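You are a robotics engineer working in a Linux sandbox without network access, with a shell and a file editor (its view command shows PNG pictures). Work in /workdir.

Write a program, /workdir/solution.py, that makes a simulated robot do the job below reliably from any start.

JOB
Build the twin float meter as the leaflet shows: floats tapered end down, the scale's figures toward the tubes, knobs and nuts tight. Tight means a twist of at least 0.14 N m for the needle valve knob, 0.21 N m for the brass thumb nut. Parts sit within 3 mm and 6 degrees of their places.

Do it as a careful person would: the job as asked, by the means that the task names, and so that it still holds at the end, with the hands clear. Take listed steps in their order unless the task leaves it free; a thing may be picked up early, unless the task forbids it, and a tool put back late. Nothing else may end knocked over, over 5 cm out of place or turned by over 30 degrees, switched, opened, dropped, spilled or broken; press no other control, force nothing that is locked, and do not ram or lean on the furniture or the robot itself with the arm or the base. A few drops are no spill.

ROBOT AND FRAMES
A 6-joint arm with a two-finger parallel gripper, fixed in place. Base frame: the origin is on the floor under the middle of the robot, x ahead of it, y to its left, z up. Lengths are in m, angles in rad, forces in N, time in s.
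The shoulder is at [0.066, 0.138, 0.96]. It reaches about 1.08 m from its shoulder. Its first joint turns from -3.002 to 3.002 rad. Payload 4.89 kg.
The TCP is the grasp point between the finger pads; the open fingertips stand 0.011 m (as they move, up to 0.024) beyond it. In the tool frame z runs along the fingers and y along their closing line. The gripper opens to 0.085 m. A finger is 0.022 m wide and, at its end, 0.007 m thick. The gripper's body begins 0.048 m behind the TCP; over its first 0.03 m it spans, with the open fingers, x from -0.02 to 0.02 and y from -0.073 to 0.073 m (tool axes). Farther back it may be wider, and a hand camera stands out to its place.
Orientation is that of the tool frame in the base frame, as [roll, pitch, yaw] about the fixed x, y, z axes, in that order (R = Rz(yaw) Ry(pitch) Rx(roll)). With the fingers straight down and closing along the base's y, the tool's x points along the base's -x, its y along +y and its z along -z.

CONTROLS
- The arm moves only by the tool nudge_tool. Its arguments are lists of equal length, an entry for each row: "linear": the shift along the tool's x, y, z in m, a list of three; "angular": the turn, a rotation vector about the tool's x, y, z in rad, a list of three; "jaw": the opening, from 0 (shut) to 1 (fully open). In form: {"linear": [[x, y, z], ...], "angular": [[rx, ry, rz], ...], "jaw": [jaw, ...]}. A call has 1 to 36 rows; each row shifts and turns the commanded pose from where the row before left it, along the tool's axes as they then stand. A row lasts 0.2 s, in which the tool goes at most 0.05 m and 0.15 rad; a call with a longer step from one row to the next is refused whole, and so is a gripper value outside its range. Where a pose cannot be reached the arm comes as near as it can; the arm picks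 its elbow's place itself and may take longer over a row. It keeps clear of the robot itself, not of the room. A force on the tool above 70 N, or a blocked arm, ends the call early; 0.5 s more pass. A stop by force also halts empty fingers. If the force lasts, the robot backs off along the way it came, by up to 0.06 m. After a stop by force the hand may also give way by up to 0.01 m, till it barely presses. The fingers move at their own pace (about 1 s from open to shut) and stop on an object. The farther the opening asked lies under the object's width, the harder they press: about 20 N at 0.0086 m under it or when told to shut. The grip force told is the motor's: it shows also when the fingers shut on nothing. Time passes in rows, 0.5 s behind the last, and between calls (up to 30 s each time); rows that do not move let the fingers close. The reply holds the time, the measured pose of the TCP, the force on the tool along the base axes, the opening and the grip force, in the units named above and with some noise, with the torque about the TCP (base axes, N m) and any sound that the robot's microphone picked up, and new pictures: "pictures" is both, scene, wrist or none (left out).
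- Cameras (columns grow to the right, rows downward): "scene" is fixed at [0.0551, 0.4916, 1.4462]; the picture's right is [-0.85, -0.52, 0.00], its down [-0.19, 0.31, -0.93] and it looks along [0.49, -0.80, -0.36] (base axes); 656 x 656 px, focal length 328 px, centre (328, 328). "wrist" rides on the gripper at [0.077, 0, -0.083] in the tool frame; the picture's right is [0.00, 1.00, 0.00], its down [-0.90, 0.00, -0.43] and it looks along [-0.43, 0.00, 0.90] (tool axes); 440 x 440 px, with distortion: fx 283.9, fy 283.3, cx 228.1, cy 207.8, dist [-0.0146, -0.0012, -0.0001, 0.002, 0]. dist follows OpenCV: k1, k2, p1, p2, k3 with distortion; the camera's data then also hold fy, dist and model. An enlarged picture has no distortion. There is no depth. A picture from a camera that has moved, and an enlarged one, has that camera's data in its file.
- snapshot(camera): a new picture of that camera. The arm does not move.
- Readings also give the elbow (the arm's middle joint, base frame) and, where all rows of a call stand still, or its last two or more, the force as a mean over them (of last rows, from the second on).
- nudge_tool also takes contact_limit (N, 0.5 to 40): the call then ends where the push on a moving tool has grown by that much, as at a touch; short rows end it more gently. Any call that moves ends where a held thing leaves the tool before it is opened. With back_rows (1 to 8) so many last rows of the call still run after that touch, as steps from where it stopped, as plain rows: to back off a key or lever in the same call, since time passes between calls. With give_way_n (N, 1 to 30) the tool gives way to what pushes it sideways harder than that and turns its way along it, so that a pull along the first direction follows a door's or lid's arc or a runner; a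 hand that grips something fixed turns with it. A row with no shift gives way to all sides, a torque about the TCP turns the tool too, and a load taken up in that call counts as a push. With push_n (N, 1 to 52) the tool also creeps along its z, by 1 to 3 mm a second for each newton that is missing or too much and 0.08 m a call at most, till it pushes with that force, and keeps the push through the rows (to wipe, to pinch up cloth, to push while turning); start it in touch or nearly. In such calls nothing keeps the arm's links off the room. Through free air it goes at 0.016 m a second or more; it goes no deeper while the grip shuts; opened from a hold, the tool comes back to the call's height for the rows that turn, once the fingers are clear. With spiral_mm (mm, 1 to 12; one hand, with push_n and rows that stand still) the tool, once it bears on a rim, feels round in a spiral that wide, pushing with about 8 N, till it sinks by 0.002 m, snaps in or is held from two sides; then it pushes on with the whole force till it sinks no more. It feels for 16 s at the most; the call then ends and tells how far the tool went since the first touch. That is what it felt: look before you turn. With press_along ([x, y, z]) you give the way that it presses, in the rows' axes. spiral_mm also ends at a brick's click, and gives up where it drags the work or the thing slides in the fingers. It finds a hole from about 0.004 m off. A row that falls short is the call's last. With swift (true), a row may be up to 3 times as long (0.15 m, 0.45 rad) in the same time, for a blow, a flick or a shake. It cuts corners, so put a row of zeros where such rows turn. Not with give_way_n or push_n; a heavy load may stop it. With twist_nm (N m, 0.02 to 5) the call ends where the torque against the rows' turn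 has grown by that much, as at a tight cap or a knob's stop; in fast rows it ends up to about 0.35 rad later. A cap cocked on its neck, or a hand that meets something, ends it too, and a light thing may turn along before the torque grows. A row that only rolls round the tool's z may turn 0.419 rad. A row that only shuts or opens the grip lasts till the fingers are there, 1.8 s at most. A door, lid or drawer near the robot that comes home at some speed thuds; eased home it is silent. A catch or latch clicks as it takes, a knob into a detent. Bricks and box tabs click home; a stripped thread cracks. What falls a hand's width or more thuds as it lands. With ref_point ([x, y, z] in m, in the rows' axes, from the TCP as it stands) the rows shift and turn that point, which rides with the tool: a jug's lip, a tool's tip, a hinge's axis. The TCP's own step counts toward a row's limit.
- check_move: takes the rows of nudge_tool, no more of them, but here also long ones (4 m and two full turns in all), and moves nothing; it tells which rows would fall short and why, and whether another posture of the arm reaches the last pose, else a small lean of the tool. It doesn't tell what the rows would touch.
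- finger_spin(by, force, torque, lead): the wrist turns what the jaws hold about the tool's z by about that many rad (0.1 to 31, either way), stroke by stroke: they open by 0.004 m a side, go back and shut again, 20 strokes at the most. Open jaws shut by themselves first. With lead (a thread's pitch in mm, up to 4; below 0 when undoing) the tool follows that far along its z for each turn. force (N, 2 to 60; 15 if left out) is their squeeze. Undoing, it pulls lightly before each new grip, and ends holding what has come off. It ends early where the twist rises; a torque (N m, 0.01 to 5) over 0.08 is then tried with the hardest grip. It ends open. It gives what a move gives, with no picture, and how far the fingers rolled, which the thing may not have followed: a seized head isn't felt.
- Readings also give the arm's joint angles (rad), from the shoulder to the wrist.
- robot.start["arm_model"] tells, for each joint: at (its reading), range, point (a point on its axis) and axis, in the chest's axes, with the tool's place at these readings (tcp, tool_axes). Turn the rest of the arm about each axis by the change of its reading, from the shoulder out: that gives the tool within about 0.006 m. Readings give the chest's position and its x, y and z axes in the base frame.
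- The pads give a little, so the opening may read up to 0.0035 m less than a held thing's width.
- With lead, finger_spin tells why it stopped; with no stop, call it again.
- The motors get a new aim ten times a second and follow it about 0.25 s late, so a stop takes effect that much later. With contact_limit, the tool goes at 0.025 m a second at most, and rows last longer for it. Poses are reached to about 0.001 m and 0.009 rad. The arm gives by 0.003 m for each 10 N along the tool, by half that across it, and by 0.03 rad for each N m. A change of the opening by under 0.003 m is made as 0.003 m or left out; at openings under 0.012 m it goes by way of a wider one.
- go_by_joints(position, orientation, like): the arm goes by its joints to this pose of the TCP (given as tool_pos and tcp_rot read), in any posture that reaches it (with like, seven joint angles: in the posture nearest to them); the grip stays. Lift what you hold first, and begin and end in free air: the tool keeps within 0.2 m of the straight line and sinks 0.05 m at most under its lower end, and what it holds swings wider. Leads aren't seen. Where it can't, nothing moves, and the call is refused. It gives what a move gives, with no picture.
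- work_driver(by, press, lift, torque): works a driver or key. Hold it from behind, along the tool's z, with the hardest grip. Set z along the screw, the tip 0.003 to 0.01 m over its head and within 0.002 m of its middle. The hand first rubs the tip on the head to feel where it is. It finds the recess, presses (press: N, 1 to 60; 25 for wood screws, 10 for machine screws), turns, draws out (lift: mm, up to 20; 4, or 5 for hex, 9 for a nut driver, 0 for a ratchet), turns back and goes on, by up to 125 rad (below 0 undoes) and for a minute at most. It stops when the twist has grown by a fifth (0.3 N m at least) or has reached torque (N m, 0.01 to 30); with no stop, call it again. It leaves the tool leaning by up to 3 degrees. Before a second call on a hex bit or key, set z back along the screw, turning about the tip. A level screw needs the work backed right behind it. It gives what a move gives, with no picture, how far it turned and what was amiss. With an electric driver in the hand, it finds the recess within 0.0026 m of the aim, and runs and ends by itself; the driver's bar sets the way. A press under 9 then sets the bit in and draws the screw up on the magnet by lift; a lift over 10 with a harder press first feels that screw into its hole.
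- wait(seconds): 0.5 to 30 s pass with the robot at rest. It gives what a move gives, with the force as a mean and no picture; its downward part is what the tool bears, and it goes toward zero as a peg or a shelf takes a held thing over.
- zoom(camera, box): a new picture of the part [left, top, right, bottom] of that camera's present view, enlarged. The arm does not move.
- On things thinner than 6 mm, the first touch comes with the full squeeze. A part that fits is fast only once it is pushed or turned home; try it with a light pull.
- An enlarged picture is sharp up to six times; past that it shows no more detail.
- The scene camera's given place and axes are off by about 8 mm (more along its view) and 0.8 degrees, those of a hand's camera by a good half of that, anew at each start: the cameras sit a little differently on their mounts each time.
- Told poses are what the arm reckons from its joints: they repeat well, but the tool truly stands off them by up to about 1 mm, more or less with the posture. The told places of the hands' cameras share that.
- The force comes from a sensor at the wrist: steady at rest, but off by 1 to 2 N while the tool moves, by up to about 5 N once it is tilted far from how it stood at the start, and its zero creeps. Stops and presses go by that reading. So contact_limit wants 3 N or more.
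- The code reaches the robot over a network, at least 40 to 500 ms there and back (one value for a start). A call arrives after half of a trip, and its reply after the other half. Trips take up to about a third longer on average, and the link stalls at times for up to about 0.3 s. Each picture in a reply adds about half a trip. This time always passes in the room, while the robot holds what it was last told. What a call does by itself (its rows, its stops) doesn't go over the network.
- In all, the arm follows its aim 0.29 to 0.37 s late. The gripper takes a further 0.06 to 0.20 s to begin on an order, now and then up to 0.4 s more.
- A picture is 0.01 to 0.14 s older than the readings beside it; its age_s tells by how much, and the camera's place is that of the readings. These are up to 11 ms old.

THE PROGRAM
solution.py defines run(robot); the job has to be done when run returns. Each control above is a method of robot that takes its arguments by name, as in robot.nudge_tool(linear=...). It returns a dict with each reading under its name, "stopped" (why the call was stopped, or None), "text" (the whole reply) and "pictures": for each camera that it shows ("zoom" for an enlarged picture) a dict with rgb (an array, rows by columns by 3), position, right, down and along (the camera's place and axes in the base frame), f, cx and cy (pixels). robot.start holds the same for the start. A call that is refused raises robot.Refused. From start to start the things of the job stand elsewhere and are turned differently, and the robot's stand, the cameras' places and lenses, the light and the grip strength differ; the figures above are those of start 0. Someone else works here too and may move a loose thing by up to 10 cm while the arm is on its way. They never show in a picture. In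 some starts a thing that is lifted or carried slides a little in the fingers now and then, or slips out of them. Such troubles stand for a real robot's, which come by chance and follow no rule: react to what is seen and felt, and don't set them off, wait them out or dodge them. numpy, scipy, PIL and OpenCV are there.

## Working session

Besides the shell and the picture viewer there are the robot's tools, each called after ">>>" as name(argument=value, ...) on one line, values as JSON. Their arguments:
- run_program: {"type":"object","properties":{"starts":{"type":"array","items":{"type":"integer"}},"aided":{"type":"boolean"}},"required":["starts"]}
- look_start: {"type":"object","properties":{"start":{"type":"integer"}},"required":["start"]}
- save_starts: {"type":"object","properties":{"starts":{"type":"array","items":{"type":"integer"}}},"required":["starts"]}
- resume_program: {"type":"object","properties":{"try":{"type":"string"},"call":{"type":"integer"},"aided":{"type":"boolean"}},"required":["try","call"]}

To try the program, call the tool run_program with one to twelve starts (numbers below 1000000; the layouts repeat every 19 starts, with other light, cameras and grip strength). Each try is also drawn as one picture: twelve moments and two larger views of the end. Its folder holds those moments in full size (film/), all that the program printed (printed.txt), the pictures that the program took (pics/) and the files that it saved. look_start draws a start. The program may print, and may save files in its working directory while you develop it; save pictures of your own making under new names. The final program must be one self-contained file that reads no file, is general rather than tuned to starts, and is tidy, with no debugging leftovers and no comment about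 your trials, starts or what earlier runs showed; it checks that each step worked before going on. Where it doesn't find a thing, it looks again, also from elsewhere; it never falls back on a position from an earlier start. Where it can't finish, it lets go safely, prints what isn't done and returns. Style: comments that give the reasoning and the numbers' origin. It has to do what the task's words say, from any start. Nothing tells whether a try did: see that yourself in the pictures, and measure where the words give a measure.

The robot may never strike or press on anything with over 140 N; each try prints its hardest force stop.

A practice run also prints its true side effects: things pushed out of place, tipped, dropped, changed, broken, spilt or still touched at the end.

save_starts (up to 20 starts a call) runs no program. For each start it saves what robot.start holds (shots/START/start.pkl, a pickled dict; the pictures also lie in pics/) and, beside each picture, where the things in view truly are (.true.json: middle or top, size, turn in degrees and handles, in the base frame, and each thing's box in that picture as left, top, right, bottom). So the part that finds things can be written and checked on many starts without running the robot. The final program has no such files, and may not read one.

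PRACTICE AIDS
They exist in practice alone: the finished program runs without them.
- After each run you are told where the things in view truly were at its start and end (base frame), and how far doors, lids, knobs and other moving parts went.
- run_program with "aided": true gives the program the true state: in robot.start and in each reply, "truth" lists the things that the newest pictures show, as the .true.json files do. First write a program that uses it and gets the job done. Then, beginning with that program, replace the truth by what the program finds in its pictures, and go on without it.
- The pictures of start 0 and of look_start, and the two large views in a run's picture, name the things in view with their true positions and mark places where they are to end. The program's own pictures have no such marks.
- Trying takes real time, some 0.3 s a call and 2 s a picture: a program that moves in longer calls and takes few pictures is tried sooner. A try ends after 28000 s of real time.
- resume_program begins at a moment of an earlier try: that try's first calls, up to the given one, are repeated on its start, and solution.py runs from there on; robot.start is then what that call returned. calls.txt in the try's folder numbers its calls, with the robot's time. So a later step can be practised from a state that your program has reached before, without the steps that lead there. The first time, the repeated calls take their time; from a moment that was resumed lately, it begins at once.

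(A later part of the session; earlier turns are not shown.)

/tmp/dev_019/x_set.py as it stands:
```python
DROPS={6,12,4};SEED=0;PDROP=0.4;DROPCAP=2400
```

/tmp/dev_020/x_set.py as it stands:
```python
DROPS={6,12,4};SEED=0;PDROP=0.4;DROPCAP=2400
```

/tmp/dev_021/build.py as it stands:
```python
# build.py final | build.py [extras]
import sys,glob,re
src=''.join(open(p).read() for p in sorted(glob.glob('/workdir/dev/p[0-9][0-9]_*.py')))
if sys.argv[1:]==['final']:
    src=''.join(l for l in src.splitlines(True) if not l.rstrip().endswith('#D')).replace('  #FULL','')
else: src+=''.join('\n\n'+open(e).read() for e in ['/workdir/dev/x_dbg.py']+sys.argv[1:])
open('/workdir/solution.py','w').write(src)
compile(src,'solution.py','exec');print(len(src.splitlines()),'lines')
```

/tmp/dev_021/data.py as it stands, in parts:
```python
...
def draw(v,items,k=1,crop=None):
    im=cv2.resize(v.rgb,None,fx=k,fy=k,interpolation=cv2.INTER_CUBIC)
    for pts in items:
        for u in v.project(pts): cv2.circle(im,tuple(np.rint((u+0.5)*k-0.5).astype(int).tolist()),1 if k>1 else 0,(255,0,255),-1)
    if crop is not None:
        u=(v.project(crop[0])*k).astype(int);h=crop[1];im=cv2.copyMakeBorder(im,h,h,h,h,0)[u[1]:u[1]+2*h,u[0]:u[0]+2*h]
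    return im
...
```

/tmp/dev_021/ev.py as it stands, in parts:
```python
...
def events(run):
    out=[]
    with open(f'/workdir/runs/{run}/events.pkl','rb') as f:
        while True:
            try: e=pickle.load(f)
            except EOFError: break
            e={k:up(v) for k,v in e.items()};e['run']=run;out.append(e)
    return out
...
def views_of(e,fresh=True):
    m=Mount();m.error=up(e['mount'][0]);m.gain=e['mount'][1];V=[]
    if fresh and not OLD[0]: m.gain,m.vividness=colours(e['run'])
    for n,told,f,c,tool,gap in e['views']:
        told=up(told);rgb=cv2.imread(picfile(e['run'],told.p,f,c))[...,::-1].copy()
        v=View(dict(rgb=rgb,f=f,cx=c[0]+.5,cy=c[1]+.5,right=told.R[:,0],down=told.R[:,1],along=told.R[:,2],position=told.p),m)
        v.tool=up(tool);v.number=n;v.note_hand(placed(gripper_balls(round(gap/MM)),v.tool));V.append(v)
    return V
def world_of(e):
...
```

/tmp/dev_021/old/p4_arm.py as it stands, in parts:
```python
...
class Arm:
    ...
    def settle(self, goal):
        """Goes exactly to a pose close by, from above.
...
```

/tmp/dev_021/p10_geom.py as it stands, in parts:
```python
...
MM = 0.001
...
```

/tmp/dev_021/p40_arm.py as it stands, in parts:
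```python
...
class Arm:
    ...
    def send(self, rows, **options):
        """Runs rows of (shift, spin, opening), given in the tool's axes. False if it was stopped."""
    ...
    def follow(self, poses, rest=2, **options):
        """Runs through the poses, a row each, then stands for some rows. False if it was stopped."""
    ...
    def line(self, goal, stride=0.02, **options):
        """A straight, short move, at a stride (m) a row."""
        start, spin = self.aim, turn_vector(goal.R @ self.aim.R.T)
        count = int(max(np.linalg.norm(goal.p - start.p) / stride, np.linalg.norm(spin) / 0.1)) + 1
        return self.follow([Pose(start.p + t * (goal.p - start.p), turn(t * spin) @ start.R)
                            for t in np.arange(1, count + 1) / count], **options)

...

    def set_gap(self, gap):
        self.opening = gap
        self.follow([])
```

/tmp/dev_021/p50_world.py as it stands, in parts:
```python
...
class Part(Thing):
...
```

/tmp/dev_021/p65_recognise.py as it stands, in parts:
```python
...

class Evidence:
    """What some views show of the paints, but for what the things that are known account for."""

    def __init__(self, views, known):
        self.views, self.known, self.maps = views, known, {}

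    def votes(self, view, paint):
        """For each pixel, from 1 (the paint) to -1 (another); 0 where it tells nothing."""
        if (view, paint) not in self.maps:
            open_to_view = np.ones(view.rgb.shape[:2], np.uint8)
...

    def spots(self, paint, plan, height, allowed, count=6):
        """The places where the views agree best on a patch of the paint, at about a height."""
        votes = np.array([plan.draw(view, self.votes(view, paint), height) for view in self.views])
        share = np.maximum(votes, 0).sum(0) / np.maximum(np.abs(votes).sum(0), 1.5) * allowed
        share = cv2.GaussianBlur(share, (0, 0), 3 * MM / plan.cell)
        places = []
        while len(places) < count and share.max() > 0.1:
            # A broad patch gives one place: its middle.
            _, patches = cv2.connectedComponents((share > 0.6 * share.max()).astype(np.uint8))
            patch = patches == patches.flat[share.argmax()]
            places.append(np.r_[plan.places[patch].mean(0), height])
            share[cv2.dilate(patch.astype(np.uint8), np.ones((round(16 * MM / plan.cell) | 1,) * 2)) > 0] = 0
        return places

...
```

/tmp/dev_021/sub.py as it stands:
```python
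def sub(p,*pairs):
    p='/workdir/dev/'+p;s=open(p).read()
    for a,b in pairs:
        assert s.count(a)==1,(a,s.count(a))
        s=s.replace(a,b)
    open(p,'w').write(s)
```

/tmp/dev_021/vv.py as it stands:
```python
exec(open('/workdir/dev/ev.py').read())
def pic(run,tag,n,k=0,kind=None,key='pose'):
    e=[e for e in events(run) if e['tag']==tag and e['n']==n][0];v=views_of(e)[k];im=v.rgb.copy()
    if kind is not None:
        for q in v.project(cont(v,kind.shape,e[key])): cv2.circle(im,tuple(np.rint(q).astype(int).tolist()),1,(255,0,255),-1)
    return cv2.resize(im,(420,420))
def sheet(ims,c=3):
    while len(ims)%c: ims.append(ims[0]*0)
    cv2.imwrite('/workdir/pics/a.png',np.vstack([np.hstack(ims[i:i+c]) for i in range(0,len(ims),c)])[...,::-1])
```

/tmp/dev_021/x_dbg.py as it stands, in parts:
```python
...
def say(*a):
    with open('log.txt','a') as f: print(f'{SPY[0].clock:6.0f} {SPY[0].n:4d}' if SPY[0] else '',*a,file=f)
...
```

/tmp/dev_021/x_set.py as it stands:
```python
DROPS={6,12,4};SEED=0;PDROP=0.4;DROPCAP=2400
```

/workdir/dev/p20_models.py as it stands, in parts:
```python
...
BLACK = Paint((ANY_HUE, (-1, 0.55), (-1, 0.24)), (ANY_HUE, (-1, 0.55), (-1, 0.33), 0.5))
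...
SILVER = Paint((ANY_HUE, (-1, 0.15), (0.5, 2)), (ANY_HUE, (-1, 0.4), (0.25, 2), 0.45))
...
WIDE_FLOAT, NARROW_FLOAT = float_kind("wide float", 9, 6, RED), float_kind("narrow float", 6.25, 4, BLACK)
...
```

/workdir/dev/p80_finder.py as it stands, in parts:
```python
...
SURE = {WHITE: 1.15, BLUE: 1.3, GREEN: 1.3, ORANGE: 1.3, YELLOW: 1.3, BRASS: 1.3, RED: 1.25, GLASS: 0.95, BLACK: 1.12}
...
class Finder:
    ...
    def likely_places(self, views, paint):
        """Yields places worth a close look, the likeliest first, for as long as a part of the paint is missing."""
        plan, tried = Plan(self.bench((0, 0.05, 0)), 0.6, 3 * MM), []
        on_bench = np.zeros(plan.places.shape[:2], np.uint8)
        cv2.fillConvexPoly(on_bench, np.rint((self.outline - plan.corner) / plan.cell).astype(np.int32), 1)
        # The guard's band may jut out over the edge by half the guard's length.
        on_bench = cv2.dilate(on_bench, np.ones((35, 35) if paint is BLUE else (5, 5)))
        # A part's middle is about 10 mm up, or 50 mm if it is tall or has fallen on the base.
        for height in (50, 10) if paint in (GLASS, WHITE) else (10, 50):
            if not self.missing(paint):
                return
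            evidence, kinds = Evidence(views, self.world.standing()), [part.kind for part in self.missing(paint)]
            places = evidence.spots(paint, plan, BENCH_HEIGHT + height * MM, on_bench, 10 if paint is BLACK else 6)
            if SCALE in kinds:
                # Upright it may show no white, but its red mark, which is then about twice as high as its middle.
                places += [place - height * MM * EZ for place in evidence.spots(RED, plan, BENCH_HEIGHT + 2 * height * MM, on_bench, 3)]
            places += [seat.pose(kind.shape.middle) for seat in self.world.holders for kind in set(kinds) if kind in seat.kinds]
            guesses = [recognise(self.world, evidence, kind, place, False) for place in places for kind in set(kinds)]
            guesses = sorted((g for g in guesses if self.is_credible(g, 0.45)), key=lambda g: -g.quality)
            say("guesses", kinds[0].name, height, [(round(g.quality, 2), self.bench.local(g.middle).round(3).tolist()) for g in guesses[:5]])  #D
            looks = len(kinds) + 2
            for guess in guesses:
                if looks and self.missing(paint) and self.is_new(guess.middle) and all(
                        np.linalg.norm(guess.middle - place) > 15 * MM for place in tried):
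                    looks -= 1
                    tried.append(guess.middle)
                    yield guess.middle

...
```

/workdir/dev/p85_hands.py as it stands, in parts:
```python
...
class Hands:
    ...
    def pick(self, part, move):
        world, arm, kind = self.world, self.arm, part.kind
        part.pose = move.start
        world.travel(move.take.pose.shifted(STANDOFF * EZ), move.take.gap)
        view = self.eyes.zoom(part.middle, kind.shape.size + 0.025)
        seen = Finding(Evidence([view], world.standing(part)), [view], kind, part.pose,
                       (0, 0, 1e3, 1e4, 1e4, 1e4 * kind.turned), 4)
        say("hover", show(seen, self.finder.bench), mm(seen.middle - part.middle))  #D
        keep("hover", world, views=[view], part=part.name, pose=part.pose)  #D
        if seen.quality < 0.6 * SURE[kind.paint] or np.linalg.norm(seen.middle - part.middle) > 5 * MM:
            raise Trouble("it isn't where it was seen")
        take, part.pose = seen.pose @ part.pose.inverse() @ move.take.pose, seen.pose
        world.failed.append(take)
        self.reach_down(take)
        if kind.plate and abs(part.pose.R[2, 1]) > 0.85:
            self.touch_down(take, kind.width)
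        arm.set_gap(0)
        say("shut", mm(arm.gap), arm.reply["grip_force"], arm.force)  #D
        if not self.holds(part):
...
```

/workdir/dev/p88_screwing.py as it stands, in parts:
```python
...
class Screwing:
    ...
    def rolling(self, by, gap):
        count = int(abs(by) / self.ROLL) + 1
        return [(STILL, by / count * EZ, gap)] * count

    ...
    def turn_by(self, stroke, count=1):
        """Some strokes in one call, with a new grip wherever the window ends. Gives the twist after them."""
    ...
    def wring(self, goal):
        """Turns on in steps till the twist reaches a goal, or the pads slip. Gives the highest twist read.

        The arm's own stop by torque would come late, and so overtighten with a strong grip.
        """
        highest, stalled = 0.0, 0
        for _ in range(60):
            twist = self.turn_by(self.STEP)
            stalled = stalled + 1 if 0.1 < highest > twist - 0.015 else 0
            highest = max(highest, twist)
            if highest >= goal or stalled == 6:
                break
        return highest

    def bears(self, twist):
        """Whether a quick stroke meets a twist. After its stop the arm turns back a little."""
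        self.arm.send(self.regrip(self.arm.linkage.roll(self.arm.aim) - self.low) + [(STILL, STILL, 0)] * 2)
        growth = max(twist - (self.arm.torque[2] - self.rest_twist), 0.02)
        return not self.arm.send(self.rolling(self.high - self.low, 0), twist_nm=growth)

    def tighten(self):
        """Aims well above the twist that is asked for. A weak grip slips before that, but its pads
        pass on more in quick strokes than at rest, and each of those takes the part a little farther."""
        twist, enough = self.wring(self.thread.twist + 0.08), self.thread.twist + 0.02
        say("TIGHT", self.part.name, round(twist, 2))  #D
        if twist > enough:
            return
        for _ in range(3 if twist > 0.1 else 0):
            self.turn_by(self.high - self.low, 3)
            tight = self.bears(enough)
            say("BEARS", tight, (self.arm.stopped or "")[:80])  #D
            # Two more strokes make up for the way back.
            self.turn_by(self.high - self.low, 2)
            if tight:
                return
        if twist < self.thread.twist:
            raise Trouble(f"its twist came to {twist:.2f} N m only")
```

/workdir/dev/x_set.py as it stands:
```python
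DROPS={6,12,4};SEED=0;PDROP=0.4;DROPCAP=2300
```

View /workdir/pics/a.png

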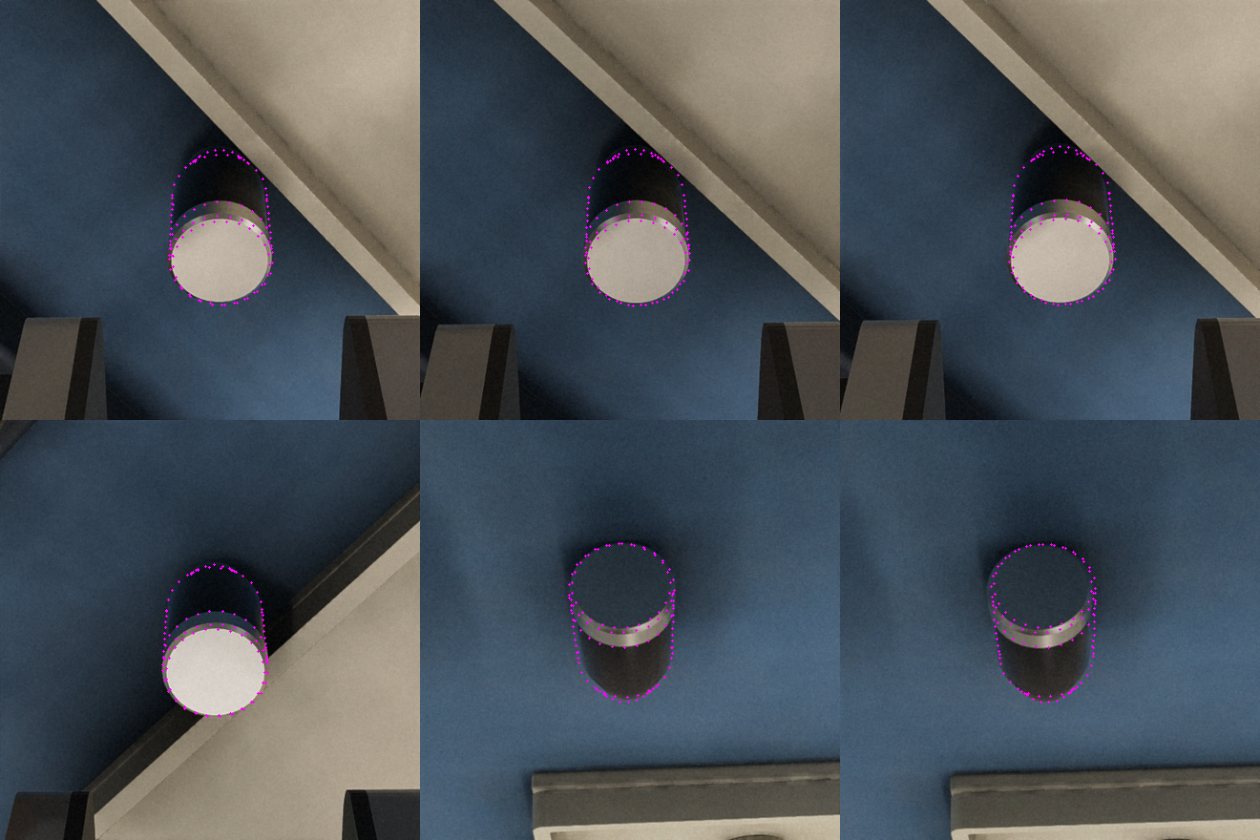

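```bash
cd /workdir; grep -v "  lower" runs/021_start96/log.txt | awk '$1>317 && $1<900' | cut -c1-170 | grep -v found; grep -v "  lower" runs/021_start107/log.txt | awk '$1>1640 && $1<1851' | cut -c1-190 | grep -v truthX
```

```text
   327  123 hover needle valve knob q1.60 c0.95 s0.00 e0.66 n111 at [125.0, -92.0, 15.0] tilt 0 [-0.1, -0.3, 0.0]
   334  126 shut 25.5 41.7 [ 0.3 -0.1  0.5]
   336  128 inhand 0.72 68 0.72 True [-0.3, -0.1, -0.0] [-0.1  0.1  0. ] gap 25.5
   341  131 inhand 0.77 68 0.77 True [0.2, 0.0, 0.0] [-0.1  0.1  0. ] gap 25.5
   341  132 base [0.0, -0.2, -0.0] 0.04 0.73 110
   347  135 feel [0.0, 0.0, 0.0] above 0.5 off [-0.1, -0.4, 0.5]
   349  136 start thread [ 0.1 -0.1  0.4] [-0.01  0.03  0.03]
   359  142 base [-0.1, 0.3, -0.0] 0.13 0.76 155
   359  142 window 0.18 0.74
   367  146 stroke 0.09 twist 0.0  [ 0.8 -0.2  0. ] [0.02 0.09 0.03] 25.5 41.5 0.74 [0.0, 0.0, 35.4] []
   377  147 stroke 0.36 twist 0.02  [ 0.7 -0.3  0.3] [0.01 0.07 0.05] 26.0 41.6 0.74 [0.0, -0.1, 35.5] []
   381  148 stroke 0.45 twist 0.0  [ 0.7 -0.4  0.3] [0.04 0.08 0.03] 25.3 40.8 0.74 [0.0, -0.1, 35.6] []
   385  149 stroke 0.5 twist 0.0  [ 0.3 -0.1  2.9] [0.04 0.06 0.03] 26.0 41.4 0.52 [0.0, -0.1, 35.7] []
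   387  150 pull True True [0.0, -0.0, 0.3] [ 0.3 -0.4  0.6]
   392  152 stroke 0.59 twist -0.03  [0.6 0.2 0.1] [-0.04  0.05  0.  ] 25.5 42.0 0.74 [0.0, -0.1, 35.7] []
   402  153 stroke 0.86 twist -0.01  [0.1 0.1 0.7] [-0.06 -0.01  0.02] 26.0 41.8 0.74 [0.0, -0.1, 35.9] []
   413  154 stroke 1.12 twist -0.02  [ 0.3 -0.7  0.5] [0.08 0.   0.01] 25.5 42.1 0.74 [0.0, 0.0, 35.7] []
   423  155 stroke 1.39 twist -0.04  [ 0.9 -0.1  0.8] [-0.07  0.09 -0.01] 25.5 41.9 0.74 [0.0, -0.1, 35.9] []
   434  156 stroke 1.66 twist -0.02  [ 1.  -0.6  0.4] [0.05 0.09 0.01] 26.0 41.8 0.74 [0.0, -0.1, 35.9] []
   444  157 stroke 1.93 twist -0.03  [ 1.2 -0.5 -0.1] [0.06 0.13 0.  ] 25.5 41.4 0.74 [0.1, -0.1, 35.9] []
   454  158 stroke 2.19 twist -0.03  [ 0.9 -0.8  0.2] [0.08 0.1  0.  ] 25.5 41.5 0.74 [0.0, 0.0, 35.7] []
   465  159 stroke 2.46 twist -0.03  [ 0.3 -1.  -0.3] [0.09 0.   0.  ] 26.0 42.2 0.74 [0.1, -0.2, 35.9] []
   475  160 stroke 2.73 twist -0.03  [ 0.9 -0.7  0.1] [0.06 0.08 0.  ] 26.0 41.2 0.74 [0.1, -0.1, 35.8] []
   485  161 stroke 3.0 twist -0.02  [ 0.4 -0.6  0.9] [0.04 0.04 0.01] 25.5 41.7 0.74 [0.1, -0.1, 35.8] []
   495  162 stroke 3.26 twist -0.03  [ 0.2 -0.6  0.3] [ 0.05 -0.01  0.  ] 26.0 41.6 0.74 [0.1, 0.0, 35.9] []
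   506  163 stroke 3.53 twist -0.04  [ 0.8 -0.4  0.1] [ 0.    0.06 -0.01] 26.0 41.9 0.74 [0.1, -0.1, 35.9] []
   516  164 stroke 3.8 twist -0.03  [ 0.6 -0.5  0.1] [0.05 0.05 0.  ] 25.5 41.5 0.74 [0.1, 0.0, 35.9] []
   526  165 stroke 4.07 twist -0.02  [ 0.3 -0.3  0.6] [ 0.02 -0.01  0.01] 25.5 41.8 0.74 [0.1, -0.1, 35.9] []
   537  166 stroke 4.33 twist -0.02  [ 0.8 -0.3 -0.3] [0.03 0.11 0.01] 26.0 42.4 0.74 [0.1, -0.1, 35.8] []
   547  167 stroke 4.6 twist -0.03  [0.2 0.1 0.2] [-0.04  0.01  0.  ] 26.0 42.0 0.74 [0.1, -0.1, 35.8] []
   558  168 stroke 4.87 twist -0.03  [ 0.9  0.  -0.1] [-0.03  0.08  0.  ] 25.5 41.9 0.74 [0.1, -0.1, 35.8] []
   568  169 stroke 5.13 twist -0.03  [ 0.1 -0.5  0.2] [ 0.03 -0.02  0.  ] 25.5 41.9 0.74 [0.1, -0.2, 35.9] []
   578  170 stroke 5.4 twist -0.03  [ 0.4 -0.6 -0.6] [0.06 0.04 0.  ] 26.0 42.0 0.74 [0.1, -0.2, 35.7] []
   585  171 stroke 5.58 twist -0.03  [ 1.  -0.7 -0.4] [0.06 0.13 0.  ] 26.0 41.4 0.74 [0.1, -0.2, 35.8] []
   589  172 stroke 5.65 twist -0.02  [ 0.3  0.2 -0.5] [-0.05  0.04  0.01] 25.5 41.8 0.62 [0.1, -0.2, 35.9] []
   593  173 stroke 5.68 twist -0.02  [ 0.5 -0.2 -0.5] [0.   0.07 0.01] 25.5 41.8 0.38 [0.2, -0.3, 35.2] []
   595  174 stroke 5.71 twist -0.01  [ 0.4 -0.5  0.3] [0.03 0.05 0.02] 25.5 42.6 0.58 [0.2, -0.3, 35.2] []
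   599  175 stroke 5.75 twist -0.03  [ 0.5 -0.4 -0.1] [0.03 0.06 0.  ] 25.5 41.8 0.38 [0.2, -0.3, 35.3] []
   600  176 stroke 5.78 twist -0.02  [-0.2 -0.3  0. ] [ 0.01 -0.03  0.01] 25.5 41.6 0.58 [0.2, -0.3, 35.3] []
   604  177 stroke 5.81 twist -0.01  [0.2 0.1 0. ] [-0.04  0.03  0.02] 25.5 41.7 0.38 [0.2, -0.3, 35.4] []
   606  178 stroke 5.84 twist -0.01  [ 0.  -0.2 -0.3] [0.   0.02 0.02] 25.5 42.0 0.58 [0.2, -0.3, 35.3] []
   609  179 stroke 5.87 twist 0.06  [ 0.1 -0.6 -0.4] [0.06 0.02 0.09] 25.5 42.1 0.38 [0.2, -0.3, 35.4] []
   610  180 stroke 5.9 twist 0.16  [ 0.4 -0.5 -0.7] [0.04 0.06 0.19] 25.5 41.7 0.58 [0.2, -0.3, 35.4] []
   614  181 stroke 5.94 twist 0.43  [-0.5 -0.6  0.3] [0.01 0.01 0.46] 25.5 41.9 0.36 [0.2, -0.3, 35.5] []
   614  181 TIGHT needle valve knob 0.43
   618  184 mounted 1 needle valve knob q1.59 c0.92 s0.00 e0.67 n112 at [-34.0, -45.0, 57.0] tilt 0 [0.0, 0.0, 0.9]
   618  184 ===== needle valve knob
   618  184 plan seat 0.11 grip [0.0, 0.0, 44.6] 0 slant 0
   627  188 hover needle valve knob q1.65 c0.95 s0.00 e0.71 n112 at [394.0, -42.0, 15.0] tilt 0 [-0.4, -0.3, 0.0]
   633  191 shut 26.0 42.2 [ 0.7 -0.8  1.1]
   636  193 inhand 0.8 73 0.8 True [0.3, -0.3, 0.0] [-0.   0.1 -0. ] gap 26.0
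   642  196 inhand 0.8 74 0.8 True [-0.3, 0.6, -0.0] [ 0.   0.2 -0. ] gap 26.0
   642  197 base [-0.1, 0.0, -0.0] -0.11 0.76 79
   648  200 feel [0.0, 0.0, 0.0] above 0.2 off [0.4, -0.2, 0.2]
   650  201 start thread [ 0.1 -0.2 -0.1] [ 0.05 -0.02  0.03]
   660  207 base [-0.2, -0.0, -0.0] 0.13 0.86 126
   660  207 window -0.74 -0.14
   668  211 stroke 0.1 twist 0.0  [ 0.6 -0.1  0.1] [0.   0.09 0.01] 25.5 41.7 -0.14 [0.2, -0.1, 35.4] []
   678  212 stroke 0.38 twist -0.02  [0.4 0.1 0.4] [-0.02  0.06 -0.01] 26.0 41.2 -0.14 [0.2, -0.0, 35.7] []
   682  213 stroke 0.48 twist -0.01  [ 0.  -0.1 -0.3] [0.01 0.02 0.  ] 25.5 41.9 -0.14 [0.1, -0.0, 35.7] []
   684  214 pull True True [-0.0, 0.0, 0.2] [-0.1  0.2 -0.2]
   690  216 stroke 0.57 twist 0.01  [ 0.2 -0.4 -0.5] [0.05 0.02 0.02] 26.0 41.6 -0.14 [0.1, -0.0, 35.8] []
   700  217 stroke 0.86 twist 0.01  [0.9 0.1 2.5] [0.14 0.03 0.02] 25.5 41.5 -0.14 [0.3, -0.3, 36.0] []
   711  218 stroke 1.15 twist -0.01  [ 0.  -0.1 -0.1] [-0.04 -0.02  0.  ] 25.5 41.4 -0.14 [0.3, -0.3, 35.9] []
   721  219 stroke 1.43 twist 0.0  [ 0.8  0.2 -0.3] [-0.03  0.11  0.01] 26.0 41.9 -0.14 [0.4, -0.1, 35.6] []
   732  220 stroke 1.72 twist 0.02  [ 0.4 -0.4 -0.5] [0.04 0.08 0.03] 25.3 42.0 -0.14 [0.3, -0.1, 35.8] []
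   742  221 stroke 2.01 twist 0.0  [ 0.6 -0.7 -0.4] [0.04 0.1  0.01] 26.0 41.3 -0.14 [0.4, -0.1, 36.1] []
   752  222 stroke 2.29 twist 0.02  [ 0.3 -0.3 -0.3] [-0.02  0.03  0.03] 25.5 41.9 -0.14 [0.4, -0.2, 36.1] []
   762  223 stroke 2.58 twist 0.02  [0.1 0.1 2.2] [0.02 0.09 0.03] 25.5 42.2 -0.14 [0.3, -0.5, 36.1] []
   773  224 stroke 2.86 twist -0.01  [-0.2 -1.   2.3] [0.15 0.   0.  ] 26.0 41.6 -0.13 [0.3, -0.5, 36.0] []
   784  225 stroke 3.15 twist -0.01  [ 0.4  0.2 -0.3] [-0.03  0.06  0.  ] 25.5 41.8 -0.14 [0.2, -0.3, 36.0] []
   794  226 stroke 3.44 twist 0.0  [0.1 0.1 2.5] [0.01 0.05 0.01] 26.0 41.9 -0.14 [0.1, -0.3, 36.0] []
   805  227 stroke 3.72 twist 0.01  [0.3 0.1 2.1] [0.04 0.06 0.02] 25.5 41.4 -0.14 [0.1, -0.3, 36.0] []
   815  228 stroke 4.01 twist -0.01  [0.9 0.  0.1] [0.   0.11 0.  ] 25.5 41.7 -0.14 [0.1, -0.3, 36.0] []
   825  229 stroke 4.3 twist 0.0  [ 0.2  0.  -0.3] [0.   0.04 0.01] 26.0 42.3 -0.14 [0.2, -0.3, 35.9] []
   835  230 stroke 4.58 twist -0.01  [0.4 0.  0.1] [-0.03  0.08  0.  ] 25.5 41.6 -0.14 [0.2, -0.5, 35.8] []
   846  231 stroke 4.87 twist 0.01  [0.5 0.  2.2] [0.03 0.09 0.02] 26.0 41.1 -0.14 [0.2, -0.4, 36.1] []
   856  232 stroke 5.16 twist 0.0  [ 0.3 -0.4 -0.3] [0.05 0.03 0.01] 25.5 41.9 -0.14 [0.3, 0.1, 35.3] []
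   867  233 stroke 5.44 twist -0.01  [ 0.4  0.  -0.3] [-0.01  0.08  0.  ] 25.5 42.0 -0.14 [0.3, 0.1, 35.5] []
   875  234 stroke 5.63 twist 0.0  [ 0.1 -0.1 -0.1] [0.   0.03 0.01] 25.5 42.1 -0.14 [0.3, -0.0, 35.7] []
   879  235 stroke 5.67 twist 0.01  [ 0.3 -0.9  0.3] [0.11 0.06 0.02] 26.0 41.7 -0.54 [0.3, -0.0, 35.8] []
   880  236 stroke 5.7 twist -0.01  [ 0.2  0.4 -0.4] [-0.06  0.05  0.  ] 26.0 41.8 -0.34 [0.3, -0.0, 35.8] []
   882  237 stroke 5.73 twist 0.01  [0.4 0.3 0.7] [-0.03  0.05  0.02] 26.0 41.5 -0.14 [0.3, -0.0, 35.8] []
   885  238 stroke 5.76 twist 0.0  [-0.4 -0.1  0.2] [ 0.02 -0.06  0.01] 25.5 41.8 -0.54 [0.1, -0.3, 35.9] []
   887  239 stroke 5.79 twist -0.01  [ 0.2 -0.6 -0.1] [0.08 0.04 0.  ] 25.5 41.3 -0.34 [0.1, -0.3, 35.9] []
   888  240 stroke 5.83 twist 0.01  [ 0.4 -0.5  0.1] [0.06 0.07 0.02] 25.5 41.9 -0.15 [0.0, -0.3, 35.9] []
   892  241 stroke 5.86 twist 0.0  [0.5 0.5 2.2] [0.09 0.03 0.01] 26.0 42.0 -0.54 [0.2, -0.3, 35.9] []
   894  242 stroke 5.89 twist 0.09  [-0.3 -0.2 -0.2] [-0.01 -0.05  0.1 ] 26.0 41.7 -0.34 [0.1, -0.3, 35.9] []
   895  243 stroke 5.92 twist 0.18  [ 0.2 -0.4 -0.6] [0.02 0.04 0.19] 26.0 41.6 -0.14 [0.1, -0.4, 35.9] []
   899  244 stroke 5.95 twist 0.69  [0.2 0.4 2.7] [-0.09  0.03  0.7 ] 25.5 41.7 -0.56 [0.2, -0.3, 36.0] []
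   899  244 TIGHT needle valve knob 0.69
  1648  544 stroke 5.73 twist 0.01  [ 0.8  0.5 -0.1] [-0.08  0.12  0.  ] 28.1 25.6 -1.0 [-0.3, 0.4, 27.6] []
  1649  545 stroke 5.76 twist 0.02  [0.2 0.3 0.6] [-0.05  0.04  0.01] 28.1 25.5 -0.8 [-0.3, 0.5, 27.6] []
  1650  546 stroke 5.8 twist -0.01  [0.6 0.2 0.4] [-0.04  0.09 -0.02] 28.1 25.8 -0.6 [-0.3, 0.5, 27.6] []
  1652  547 stroke 5.83 twist 0.02  [0.6 0.1 0.3] [-0.03  0.09  0.01] 28.1 26.1 -0.4 [-0.3, 0.5, 27.5] []
  1653  548 stroke 5.86 twist 0.01  [0.5 0.4 0.3] [-0.06  0.07  0.  ] 28.1 26.0 -0.2 [-0.3, 0.5, 27.5] []
  1655  549 stroke 5.89 twist -0.02  [0.6 0.3 0.1] [-0.06  0.07 -0.03] 28.1 25.9 -0.0 [-0.3, 0.5, 27.4] []
  1656  550 stroke 5.92 twist 0.01  [1.  0.1 0.1] [-0.01  0.14  0.  ] 28.1 25.2 0.2 [-0.3, 0.5, 27.4] []
  1658  551 stroke 5.95 twist 0.02  [ 0.7 -0.1  0.3] [0.   0.11 0.01] 28.1 25.7 0.4 [-0.3, 0.5, 27.4] []
  1659  552 stroke 5.99 twist 0.0  [ 0.5  0.3 -0.1] [-0.06  0.08 -0.01] 28.1 25.8 0.6 [-0.3, 0.5, 27.3] []
  1661  553 stroke 6.02 twist 0.02  [ 0.4 -0.1  0.3] [0.01 0.06 0.01] 28.1 25.6 0.8 [-0.3, 0.5, 27.3] []
  1662  554 stroke 6.05 twist 0.03  [0.4 0.2 0.2] [-0.05  0.07  0.02] 28.1 25.6 1.0 [-0.3, 0.5, 27.2] []
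  1664  555 stroke 6.08 twist 0.03  [ 0.9  0.5 -0.2] [-0.1   0.14  0.02] 28.1 26.1 1.2 [-0.3, 0.4, 27.2] []
  1668  556 stroke 6.11 twist 0.03  [0.5 0.5 0.1] [-0.13  0.06  0.02] 27.1 25.8 -1.0 [-0.1, 0.5, 27.4] []
  1670  557 stroke 6.15 twist 0.05  [ 0.3 -0.2  0.4] [-0.02  0.03  0.04] 27.1 25.8 -0.8 [0.0, 0.4, 27.4] []
  1671  558 stroke 6.18 twist 0.07  [ 0.7 -0.2  0.1] [0.01 0.11 0.06] 27.1 25.5 -0.6 [0.0, 0.4, 27.3] []
  1673  559 stroke 6.21 twist 0.08  [0.4 0.4 0.4] [-0.08  0.1   0.07] 27.1 25.9 -0.4 [0.0, 0.3, 27.3] []
  1674  560 stroke 6.24 twist 0.11  [0.7 0.3 0. ] [-0.07  0.09  0.1 ] 27.1 25.4 -0.2 [0.0, 0.2, 27.2] []
  1678  563 truth [('stop', -22, [0.872, 0.892], 0, 27.0), ('stop', 21, [0.872, 0.892], 0, -163.0), ('block', 0, [0.891, 0.908], 0, 46.0), ('nut', -54, [0.908, 0.923], 0, -58.0), ('nut', 54,
  1682  565 base [0.2, 0.0, -0.0] -0.04 0.88 57
  1682  565 window -1.2 1.2
  1690  569 stroke 5.73 twist 0.1  [-1.9  3.   0.2] [-0.05  0.05  0.09] 28.1 25.8 -1.0 [-0.2, 0.2, 26.5] []
  1691  570 stroke 5.76 twist 0.07  [0.7 0.7 0.3] [-0.05  0.11  0.06] 27.1 26.2 -0.8 [0.0, 0.2, 26.2] []
  1692  571 stroke 5.8 twist 0.11  [ 1.  -0.1  0.1] [-0.01  0.04  0.1 ] 27.1 25.7 -0.6 [0.1, 0.2, 26.2] []
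  1696  574 truth [('stop', -22, [0.872, 0.892], 0, 27.0), ('stop', 21, [0.872, 0.892], 0, -163.0), ('block', 1, [0.891, 0.908], 0, 45.0), ('nut', -54, [0.908, 0.923], 0, -75.0), ('nut', 54,
  1699  576 base [-0.3, -0.2, 0.0] 0.02 0.83 97
  1699  576 window -1.2 1.2
  1707  580 stroke 6.27 twist 0.17  [0.6 4.2 0.7] [-0.05  0.04  0.16] 27.1 25.5 -1.01 [0.1, 0.4, 27.8] []
  1709  581 stroke 6.3 twist 0.15  [-0.9  3.9  0.5] [-0.09  0.12  0.14] 27.7 26.1 -0.8 [0.2, 0.3, 27.7] []
  1710  582 stroke 6.34 twist 0.06  [ 0.4  4.4 -0.2] [-0.02  0.11  0.05] 28.1 26.0 -0.6 [-0.0, 0.4, 27.6] []
  1712  583 stroke 6.37 twist 0.04  [ 0.9  2.8 -0.1] [0.05 0.02 0.03] 27.1 25.4 -0.4 [-0.2, 0.4, 27.5] []
  1713  584 stroke 6.4 twist 0.19  [2.2 2.8 0. ] [-0.02  0.04  0.18] 27.1 25.8 -0.21 [0.1, 0.2, 27.5] []
  1714  585 stroke 6.43 twist 0.18  [2.9 2.7 0.3] [ 0.   -0.05  0.17] 28.1 26.0 -0.0 [0.1, -0.1, 27.5] []
  1716  586 stroke 6.46 twist -0.06  [ 0.8 -0.1  0. ] [-0.06  0.05 -0.07] 27.7 26.3 0.2 [0.2, -0.1, 27.4] []
  1717  587 stroke 6.5 twist 0.14  [ 1.7 -0.1 -0.1] [-0.08  0.16  0.13] 27.1 25.8 0.4 [0.3, -0.3, 27.4] []
  1719  588 stroke 6.53 twist 0.08  [-0.6  0.2  0.6] [-0.07 -0.03  0.07] 28.1 25.9 0.6 [0.1, -0.4, 27.3] []
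  1720  589 stroke 6.56 twist 0.0  [-0.1 -0.2 -0.1] [-0.05  0.09 -0.01] 27.7 25.7 0.8 [-0.0, -0.5, 27.3] []
  1722  590 stroke 6.59 twist 0.19  [-0.2  0.8  1. ] [-0.06  0.13  0.18] 27.1 26.0 1.0 [-0.1, -0.4, 27.3] []
  1722  590 TIGHT brass thumb nut 0.19
  1738  592 stroke 7.74 twist 0.24  [-0.6  0.   0.2] [-0.04 -0.02  0.23] 27.7 25.5 1.2 [-0.4, -0.4, 27.7] []
  1743  594 BEARS True stopped in row 3: the torque grew by the amount asked; the commanded pose is now
  1752  595 stroke 8.5 twist 0.17  [ 0.7  0.5 -0.1] [-0.11  0.08  0.16] 27.7 25.9 1.18 [-0.1, 0.5, 27.8] []
  1756  598 truth [('stop', -24, [0.872, 0.892], 0, 28.0), ('stop', 21, [0.872, 0.892], 0, -163.0), ('block', 0, [0.891, 0.908], 1, 45.0), ('nut', -55, [0.908, 0.923], 0, -71.0), ('nut', 54,
  1761  600 base [0.5, 0.1, -0.0] -0.05 0.87 57
  1761  600 window -1.2 1.2
  1769  604 stroke 5.83 twist 0.12  [ 0.4  0.3 -0.3] [-0.04  0.05  0.11] 28.1 25.0 -1.01 [-0.1, 0.5, 27.9] []
  1771  605 stroke 5.86 twist 0.0  [0.7 0.4 0. ] [-0.08  0.06 -0.01] 27.7 25.7 -0.8 [-0.1, 0.5, 27.9] []
  1772  606 stroke 5.89 twist 0.17  [0.4 0.3 0.2] [-0.11  0.02  0.16] 27.1 26.2 -0.61 [-0.1, 0.4, 27.9] []
  1774  607 stroke 5.92 twist 0.08  [0.4 0.1 0. ] [-0.04  0.05  0.07] 28.1 25.5 -0.4 [-0.1, 0.3, 27.8] []
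  1775  608 stroke 5.95 twist -0.03  [0.6 0.7 0.1] [-0.11  0.1  -0.04] 27.7 25.4 -0.21 [-0.1, 0.2, 27.8] []
  1777  609 stroke 5.99 twist 0.23  [0.9 0.1 0.2] [-0.08  0.1   0.22] 27.1 25.7 -0.01 [-0.2, -0.2, 28.0] []
  1778  610 stroke 6.02 twist 0.02  [0.8 0.5 0. ] [-0.13  0.12  0.01] 28.1 26.0 0.19 [-0.3, -0.2, 27.8] []
  1780  611 stroke 6.05 twist -0.1  [0.  0.2 0.2] [-0.14  0.11 -0.11] 27.1 25.7 0.4 [-0.3, -0.4, 27.7] []
  1781  612 stroke 6.08 twist 0.22  [0.3 0.  0.2] [-0.04  0.07  0.21] 27.7 26.0 0.59 [-0.4, -0.6, 27.7] []
  1783  613 stroke 6.11 twist 0.03  [-2.4 -1.   0. ] [-0.08  0.09  0.02] 28.1 26.1 0.8 [-0.2, -0.6, 27.0] []
  1784  614 stroke 6.15 twist 0.02  [-3.5 -0.8 -0.1] [-0.04  0.14  0.01] 27.1 25.9 1.0 [-0.8, -0.2, 26.4] []
  1786  615 stroke 6.18 twist 0.16  [-3.1  1.9 -0.1] [-0.04 -0.02  0.15] 27.7 26.0 1.19 [-0.7, 0.3, 26.2] []
  1786  615 TIGHT brass thumb nut 0.23
  1789  618 truth [('stop', -23, [0.872, 0.892], 0, 28.0), ('stop', 22, [0.872, 0.892], 0, -163.0), ('block', 1, [0.891, 0.908], 1, 45.0), ('nut', -54, [0.908, 0.923], 0, -83.0), ('nut', 54,
  1795  620 base [-0.2, 0.2, 0.0] 0.03 0.77 105
  1795  620 window -1.2 1.2
  1803  624 stroke 8.53 twist 0.15  [0.2 0.3 0.2] [-0.23  0.11  0.14] 27.7 25.6 -1.0 [-0.6, 0.0, 27.5] []
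  1804  625 stroke 8.56 twist -0.02  [0.5 0.7 0. ] [-0.18  0.04 -0.03] 28.1 26.0 -0.8 [-0.4, 0.1, 27.3] []
  1806  626 stroke 8.6 twist -0.03  [0.4 0.5 0.1] [-0.07  0.06 -0.04] 27.1 25.6 -0.6 [-0.4, 0.0, 27.4] []
  1807  627 stroke 8.63 twist 0.09  [ 1.  -0.2  0.2] [-0.19  0.05  0.08] 27.7 25.8 -0.41 [-0.2, -0.1, 27.3] []
  1809  628 stroke 8.66 twist -0.02  [0.3 0.5 0.1] [-0.12  0.12 -0.03] 28.1 26.2 -0.2 [-0.1, -0.2, 27.1] []
  1810  629 stroke 8.69 twist 0.06  [0.  0.8 0.8] [-0.04  0.01  0.05] 26.7 25.6 -0.0 [-0.2, -0.3, 27.1] []
  1812  630 stroke 8.72 twist 0.08  [ 0.9 -0.3  0.3] [-0.08  0.13  0.07] 28.1 26.2 0.2 [-0.2, -0.3, 27.1] []
  1812  630 TIGHT brass thumb nut 0.15
  1828  632 stroke 9.87 twist 0.2  [0.8 0.3 0.6] [-0.09  0.1   0.19] 27.7 25.7 1.2 [-0.6, 0.1, 27.1] []
  1833  634 BEARS True stopped in row 3: the torque grew by the amount asked; the commanded pose is now
  1842  635 stroke 10.63 twist 0.23  [-2.3  1.   0.4] [0.   0.18 0.22] 27.7 26.1 1.19 [-0.6, 0.2, 27.1] []
  1846  638 truth [('stop', -23, [0.872, 0.892], 0, 28.0), ('stop', 22, [0.872, 0.892], 1, -163.0), ('block', 1, [0.891, 0.908], 1, 45.0), ('nut', -54, [0.908, 0.923], 0, -79.0), ('nut', 54,
  1850  639 DONE 15 cpu 159
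```

```bash
cd /workdir; cat > /tmp/e3.py <<'EOF'
exec(open('/workdir/dev/sub.py').read())
sub('p65_recognise.py',
("""    def spots(self, paint, plan, height, allowed, count=6):
        \"\"\"The places where the views agree best on a patch of the paint, at about a height.\"\"\"
        votes = np.array([plan.draw(view, self.votes(view, paint), height) for view in self.views])
        share = np.maximum(votes, 0).sum(0) / np.maximum(np.abs(votes).sum(0), 1.5) * allowed
        share = cv2.GaussianBlur(share, (0, 0), 3 * MM / plan.cell)
        places = []
""","""    def share(self, paint, plan, height):
        \"\"\"For each place at a height, the share of the views that have the paint there.\"\"\"
        votes = np.array([plan.draw(view, self.votes(view, paint), height) for view in self.views])
        return np.maximum(votes, 0).sum(0) / np.maximum(np.abs(votes).sum(0), 1.5)

    def spots(self, paint, plan, height, allowed, count=6):
        \"\"\"The places where the views agree best on a patch of the paint, at about a height.\"\"\"
        share = self.share(paint, plan, height) * allowed
        if paint is BLACK:
            # The shadows along rims and edges are black too, but they are long, and have no bright cap.
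            share = roundness(share + self.share(SILVER, plan, height + 10 * MM) * allowed, 6 * MM / plan.cell)
        else:
            share = cv2.GaussianBlur(share, (0, 0), 3 * MM / plan.cell)
        places = []
"""),
("""class Evidence:
""","""def roundness(plan, radius):
    \"\"\"The lesser of a blurred map's two curvatures: about 1 on a round patch of that radius, 0 on a line.\"\"\"
    down, across = np.gradient(cv2.GaussianBlur(plan, (0, 0), radius))
    (a, b), c = np.gradient(down), np.gradient(across, axis=1)
    return 5 * radius ** 2 * np.maximum(-(a + c) / 2 - np.hypot((a - c) / 2, b), 0)


class Evidence:
"""))
sub('p80_finder.py',("on_bench, 10 if paint is BLACK else 6)","on_bench)"))
sub('p85_hands.py',
("""        if seen.quality < 0.6 * SURE[kind.paint] or np.linalg.norm(seen.middle - part.middle) > 5 * MM:
""","""        # In the hand's shadow the colours may fail; then the edges are enough.
        shows = seen.quality > 0.6 * SURE[kind.paint] or seen.support > 0.5
        if not shows or np.linalg.norm(seen.middle - part.middle) > 5 * MM:
"""))
sub('p40_arm.py',
("""    def set_gap(self, gap):""","""    def settle(self):
        \"\"\"Takes up the aim anew once the arm is at rest: after a stop in a quick row it swings on.\"\"\"
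        self.follow([])
        self.aim = self.pose

    def set_gap(self, gap):"""))
sub('p88_screwing.py',
("""        highest, stalled = 0.0, 0
        for _ in range(60):
            twist = self.turn_by(self.STEP)
""","""        highest, twist, stalled = 0.0, 0.0, 0
        for _ in range(60):
            # The steps get shorter toward the goal, as the twist may then grow five times as fast.
            twist = self.turn_by(np.clip(2 * (goal - twist) + 0.04, 0.06, self.STEP))
"""),
("""        return not self.arm.send(self.rolling(self.high - self.low, 0), twist_nm=growth)
""","""        free = self.arm.send(self.rolling(self.high - self.low, 0), twist_nm=growth)
        self.arm.settle()
        return not free
"""),
("""        twist, enough = self.wring(self.thread.twist + 0.08), self.thread.twist + 0.02
        say("TIGHT", self.part.name, round(twist, 2))  #D
        if twist > enough:
            return
""","""        twist = self.wring(1.35 * self.thread.twist)
        say("TIGHT", self.part.name, round(twist, 2))  #D
        if twist >= 1.25 * self.thread.twist:
            return
"""),
("""            tight = self.bears(enough)
            say("BEARS", tight, (self.arm.stopped or "")[:80])  #D
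""","""            tight = self.bears(self.thread.twist + 0.02)
            say("BEARS", tight)  #D
"""))
EOF
python3 /tmp/e3.py; grep -n "hover" runs/0[12]*/log.txt | awk '{for(i=1;i<=NF;i++) if($i ~ /^q[0-9]/) {q=substr($i,2); e=substr($(i+3),2); if (q<0.9) print}}' | cut -c1-170 | grep -v "narrow float q" | head -40
```

```text
runs/013_start0/log.txt:245:   755  399 hover brass thumb nut q0.05 c0.00 s0.00 e0.05 n139 at [141.0, 57.0, 12.0] tilt 1 [-1.9, -2.4, -0.0]
runs/013_start13/log.txt:365:  1152  610 hover brass thumb nut q0.55 c0.59 s0.30 e0.26 n138 at [175.0, 69.0, 12.0] tilt 1 [0.1, 1.4, -0.0]
runs/016_start0/log.txt:2:  1424    5 hover brass thumb nut q0.04 c0.16 s0.25 e0.13 n135 at [135.0, 57.0, 12.0] tilt 0 [1.5, 1.9, 0.0]
runs/017_start8/log.txt:55:   336  113 hover needle valve knob q0.02 c0.00 s0.00 e0.02 n112 at [113.0, -169.0, 15.0] tilt 0 [2.6, 2.1, -0.0]
runs/019_start6/log.txt:165:   791  434 hover narrow sight tube q0.59 c0.76 s0.55 e0.39 n223 at [-245.0, 56.0, 54.0] tilt 0 [-0.1, 0.3, -0.0]
```

```bash
cd /workdir; sed -i 's/or seen.support > 0.5$/or seen.support > 0.35/' dev/p85_hands.py; cat > /tmp/c.py <<'EOF'
exec(open('/workdir/dev/vv.py').read())
for run,n in (('021_start101',370),('021_start96',370),('017_start1',393),('021_start102',368)):
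    e=[e for e in events(run) if e['tag']=='survey' and e['n']==n][0];w=world_of(e);w.parts.append(Part(NARROW_FLOAT));f=Finder.__new__(Finder);f.world=w;f.bench=e['bench'];f.outline=e['outline']
    print(next(f.likely_places(views_of(e),BLACK)))
EOF
python3 /tmp/c.py; echo "DROPS=set(range(19));SEED=0;PDROP=0.4;DROPCAP=1900" > dev/x_set.py; python3 dev/build.py dev/x_layout.py dev/x_set.py dev/x_drop.py dev/x_plates.py
```

```text
guesses narrow float 10 [(np.float64(1.36), [-0.337, -0.188, 0.012])]
[ 0.77239533 -0.10592002  0.7518059 ]
guesses narrow float 10 [(np.float64(1.32), [-0.396, -0.17, 0.011]), (np.float64(0.95), [-0.532, 0.204, 0.01])]
[0.75637293 0.06500405 0.75149982]
guesses narrow float 10 [(np.float64(1.34), [-0.395, -0.17, 0.012]), (np.float64(0.8), [0.202, 0.128, 0.01]), (np.float64(0.67), [-0.38, 0.042, 0.012])]
[0.75512847 0.06478146 0.75150034]
guesses narrow float 10 [(np.float64(0.93), [-0.033, -0.131, 0.007]), (np.float64(0.85), [-0.217, 0.03, 0.015]), (np.float64(0.57), [0.222, -0.187, 0.009])]
[ 0.49275373 -0.32663578  0.74726796]
2788 lines
```

```bash
cd /workdir && ls && wc -l solution.py && cat dev/x_set.py && python3 -c "import ast;ast.parse(open('solution.py').read())"
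```

```text
data
dev
pics
runs
shots
solution.py
start0
2788 solution.py
DROPS=set(range(19));SEED=0;PDROP=0.4;DROPCAP=1900
```

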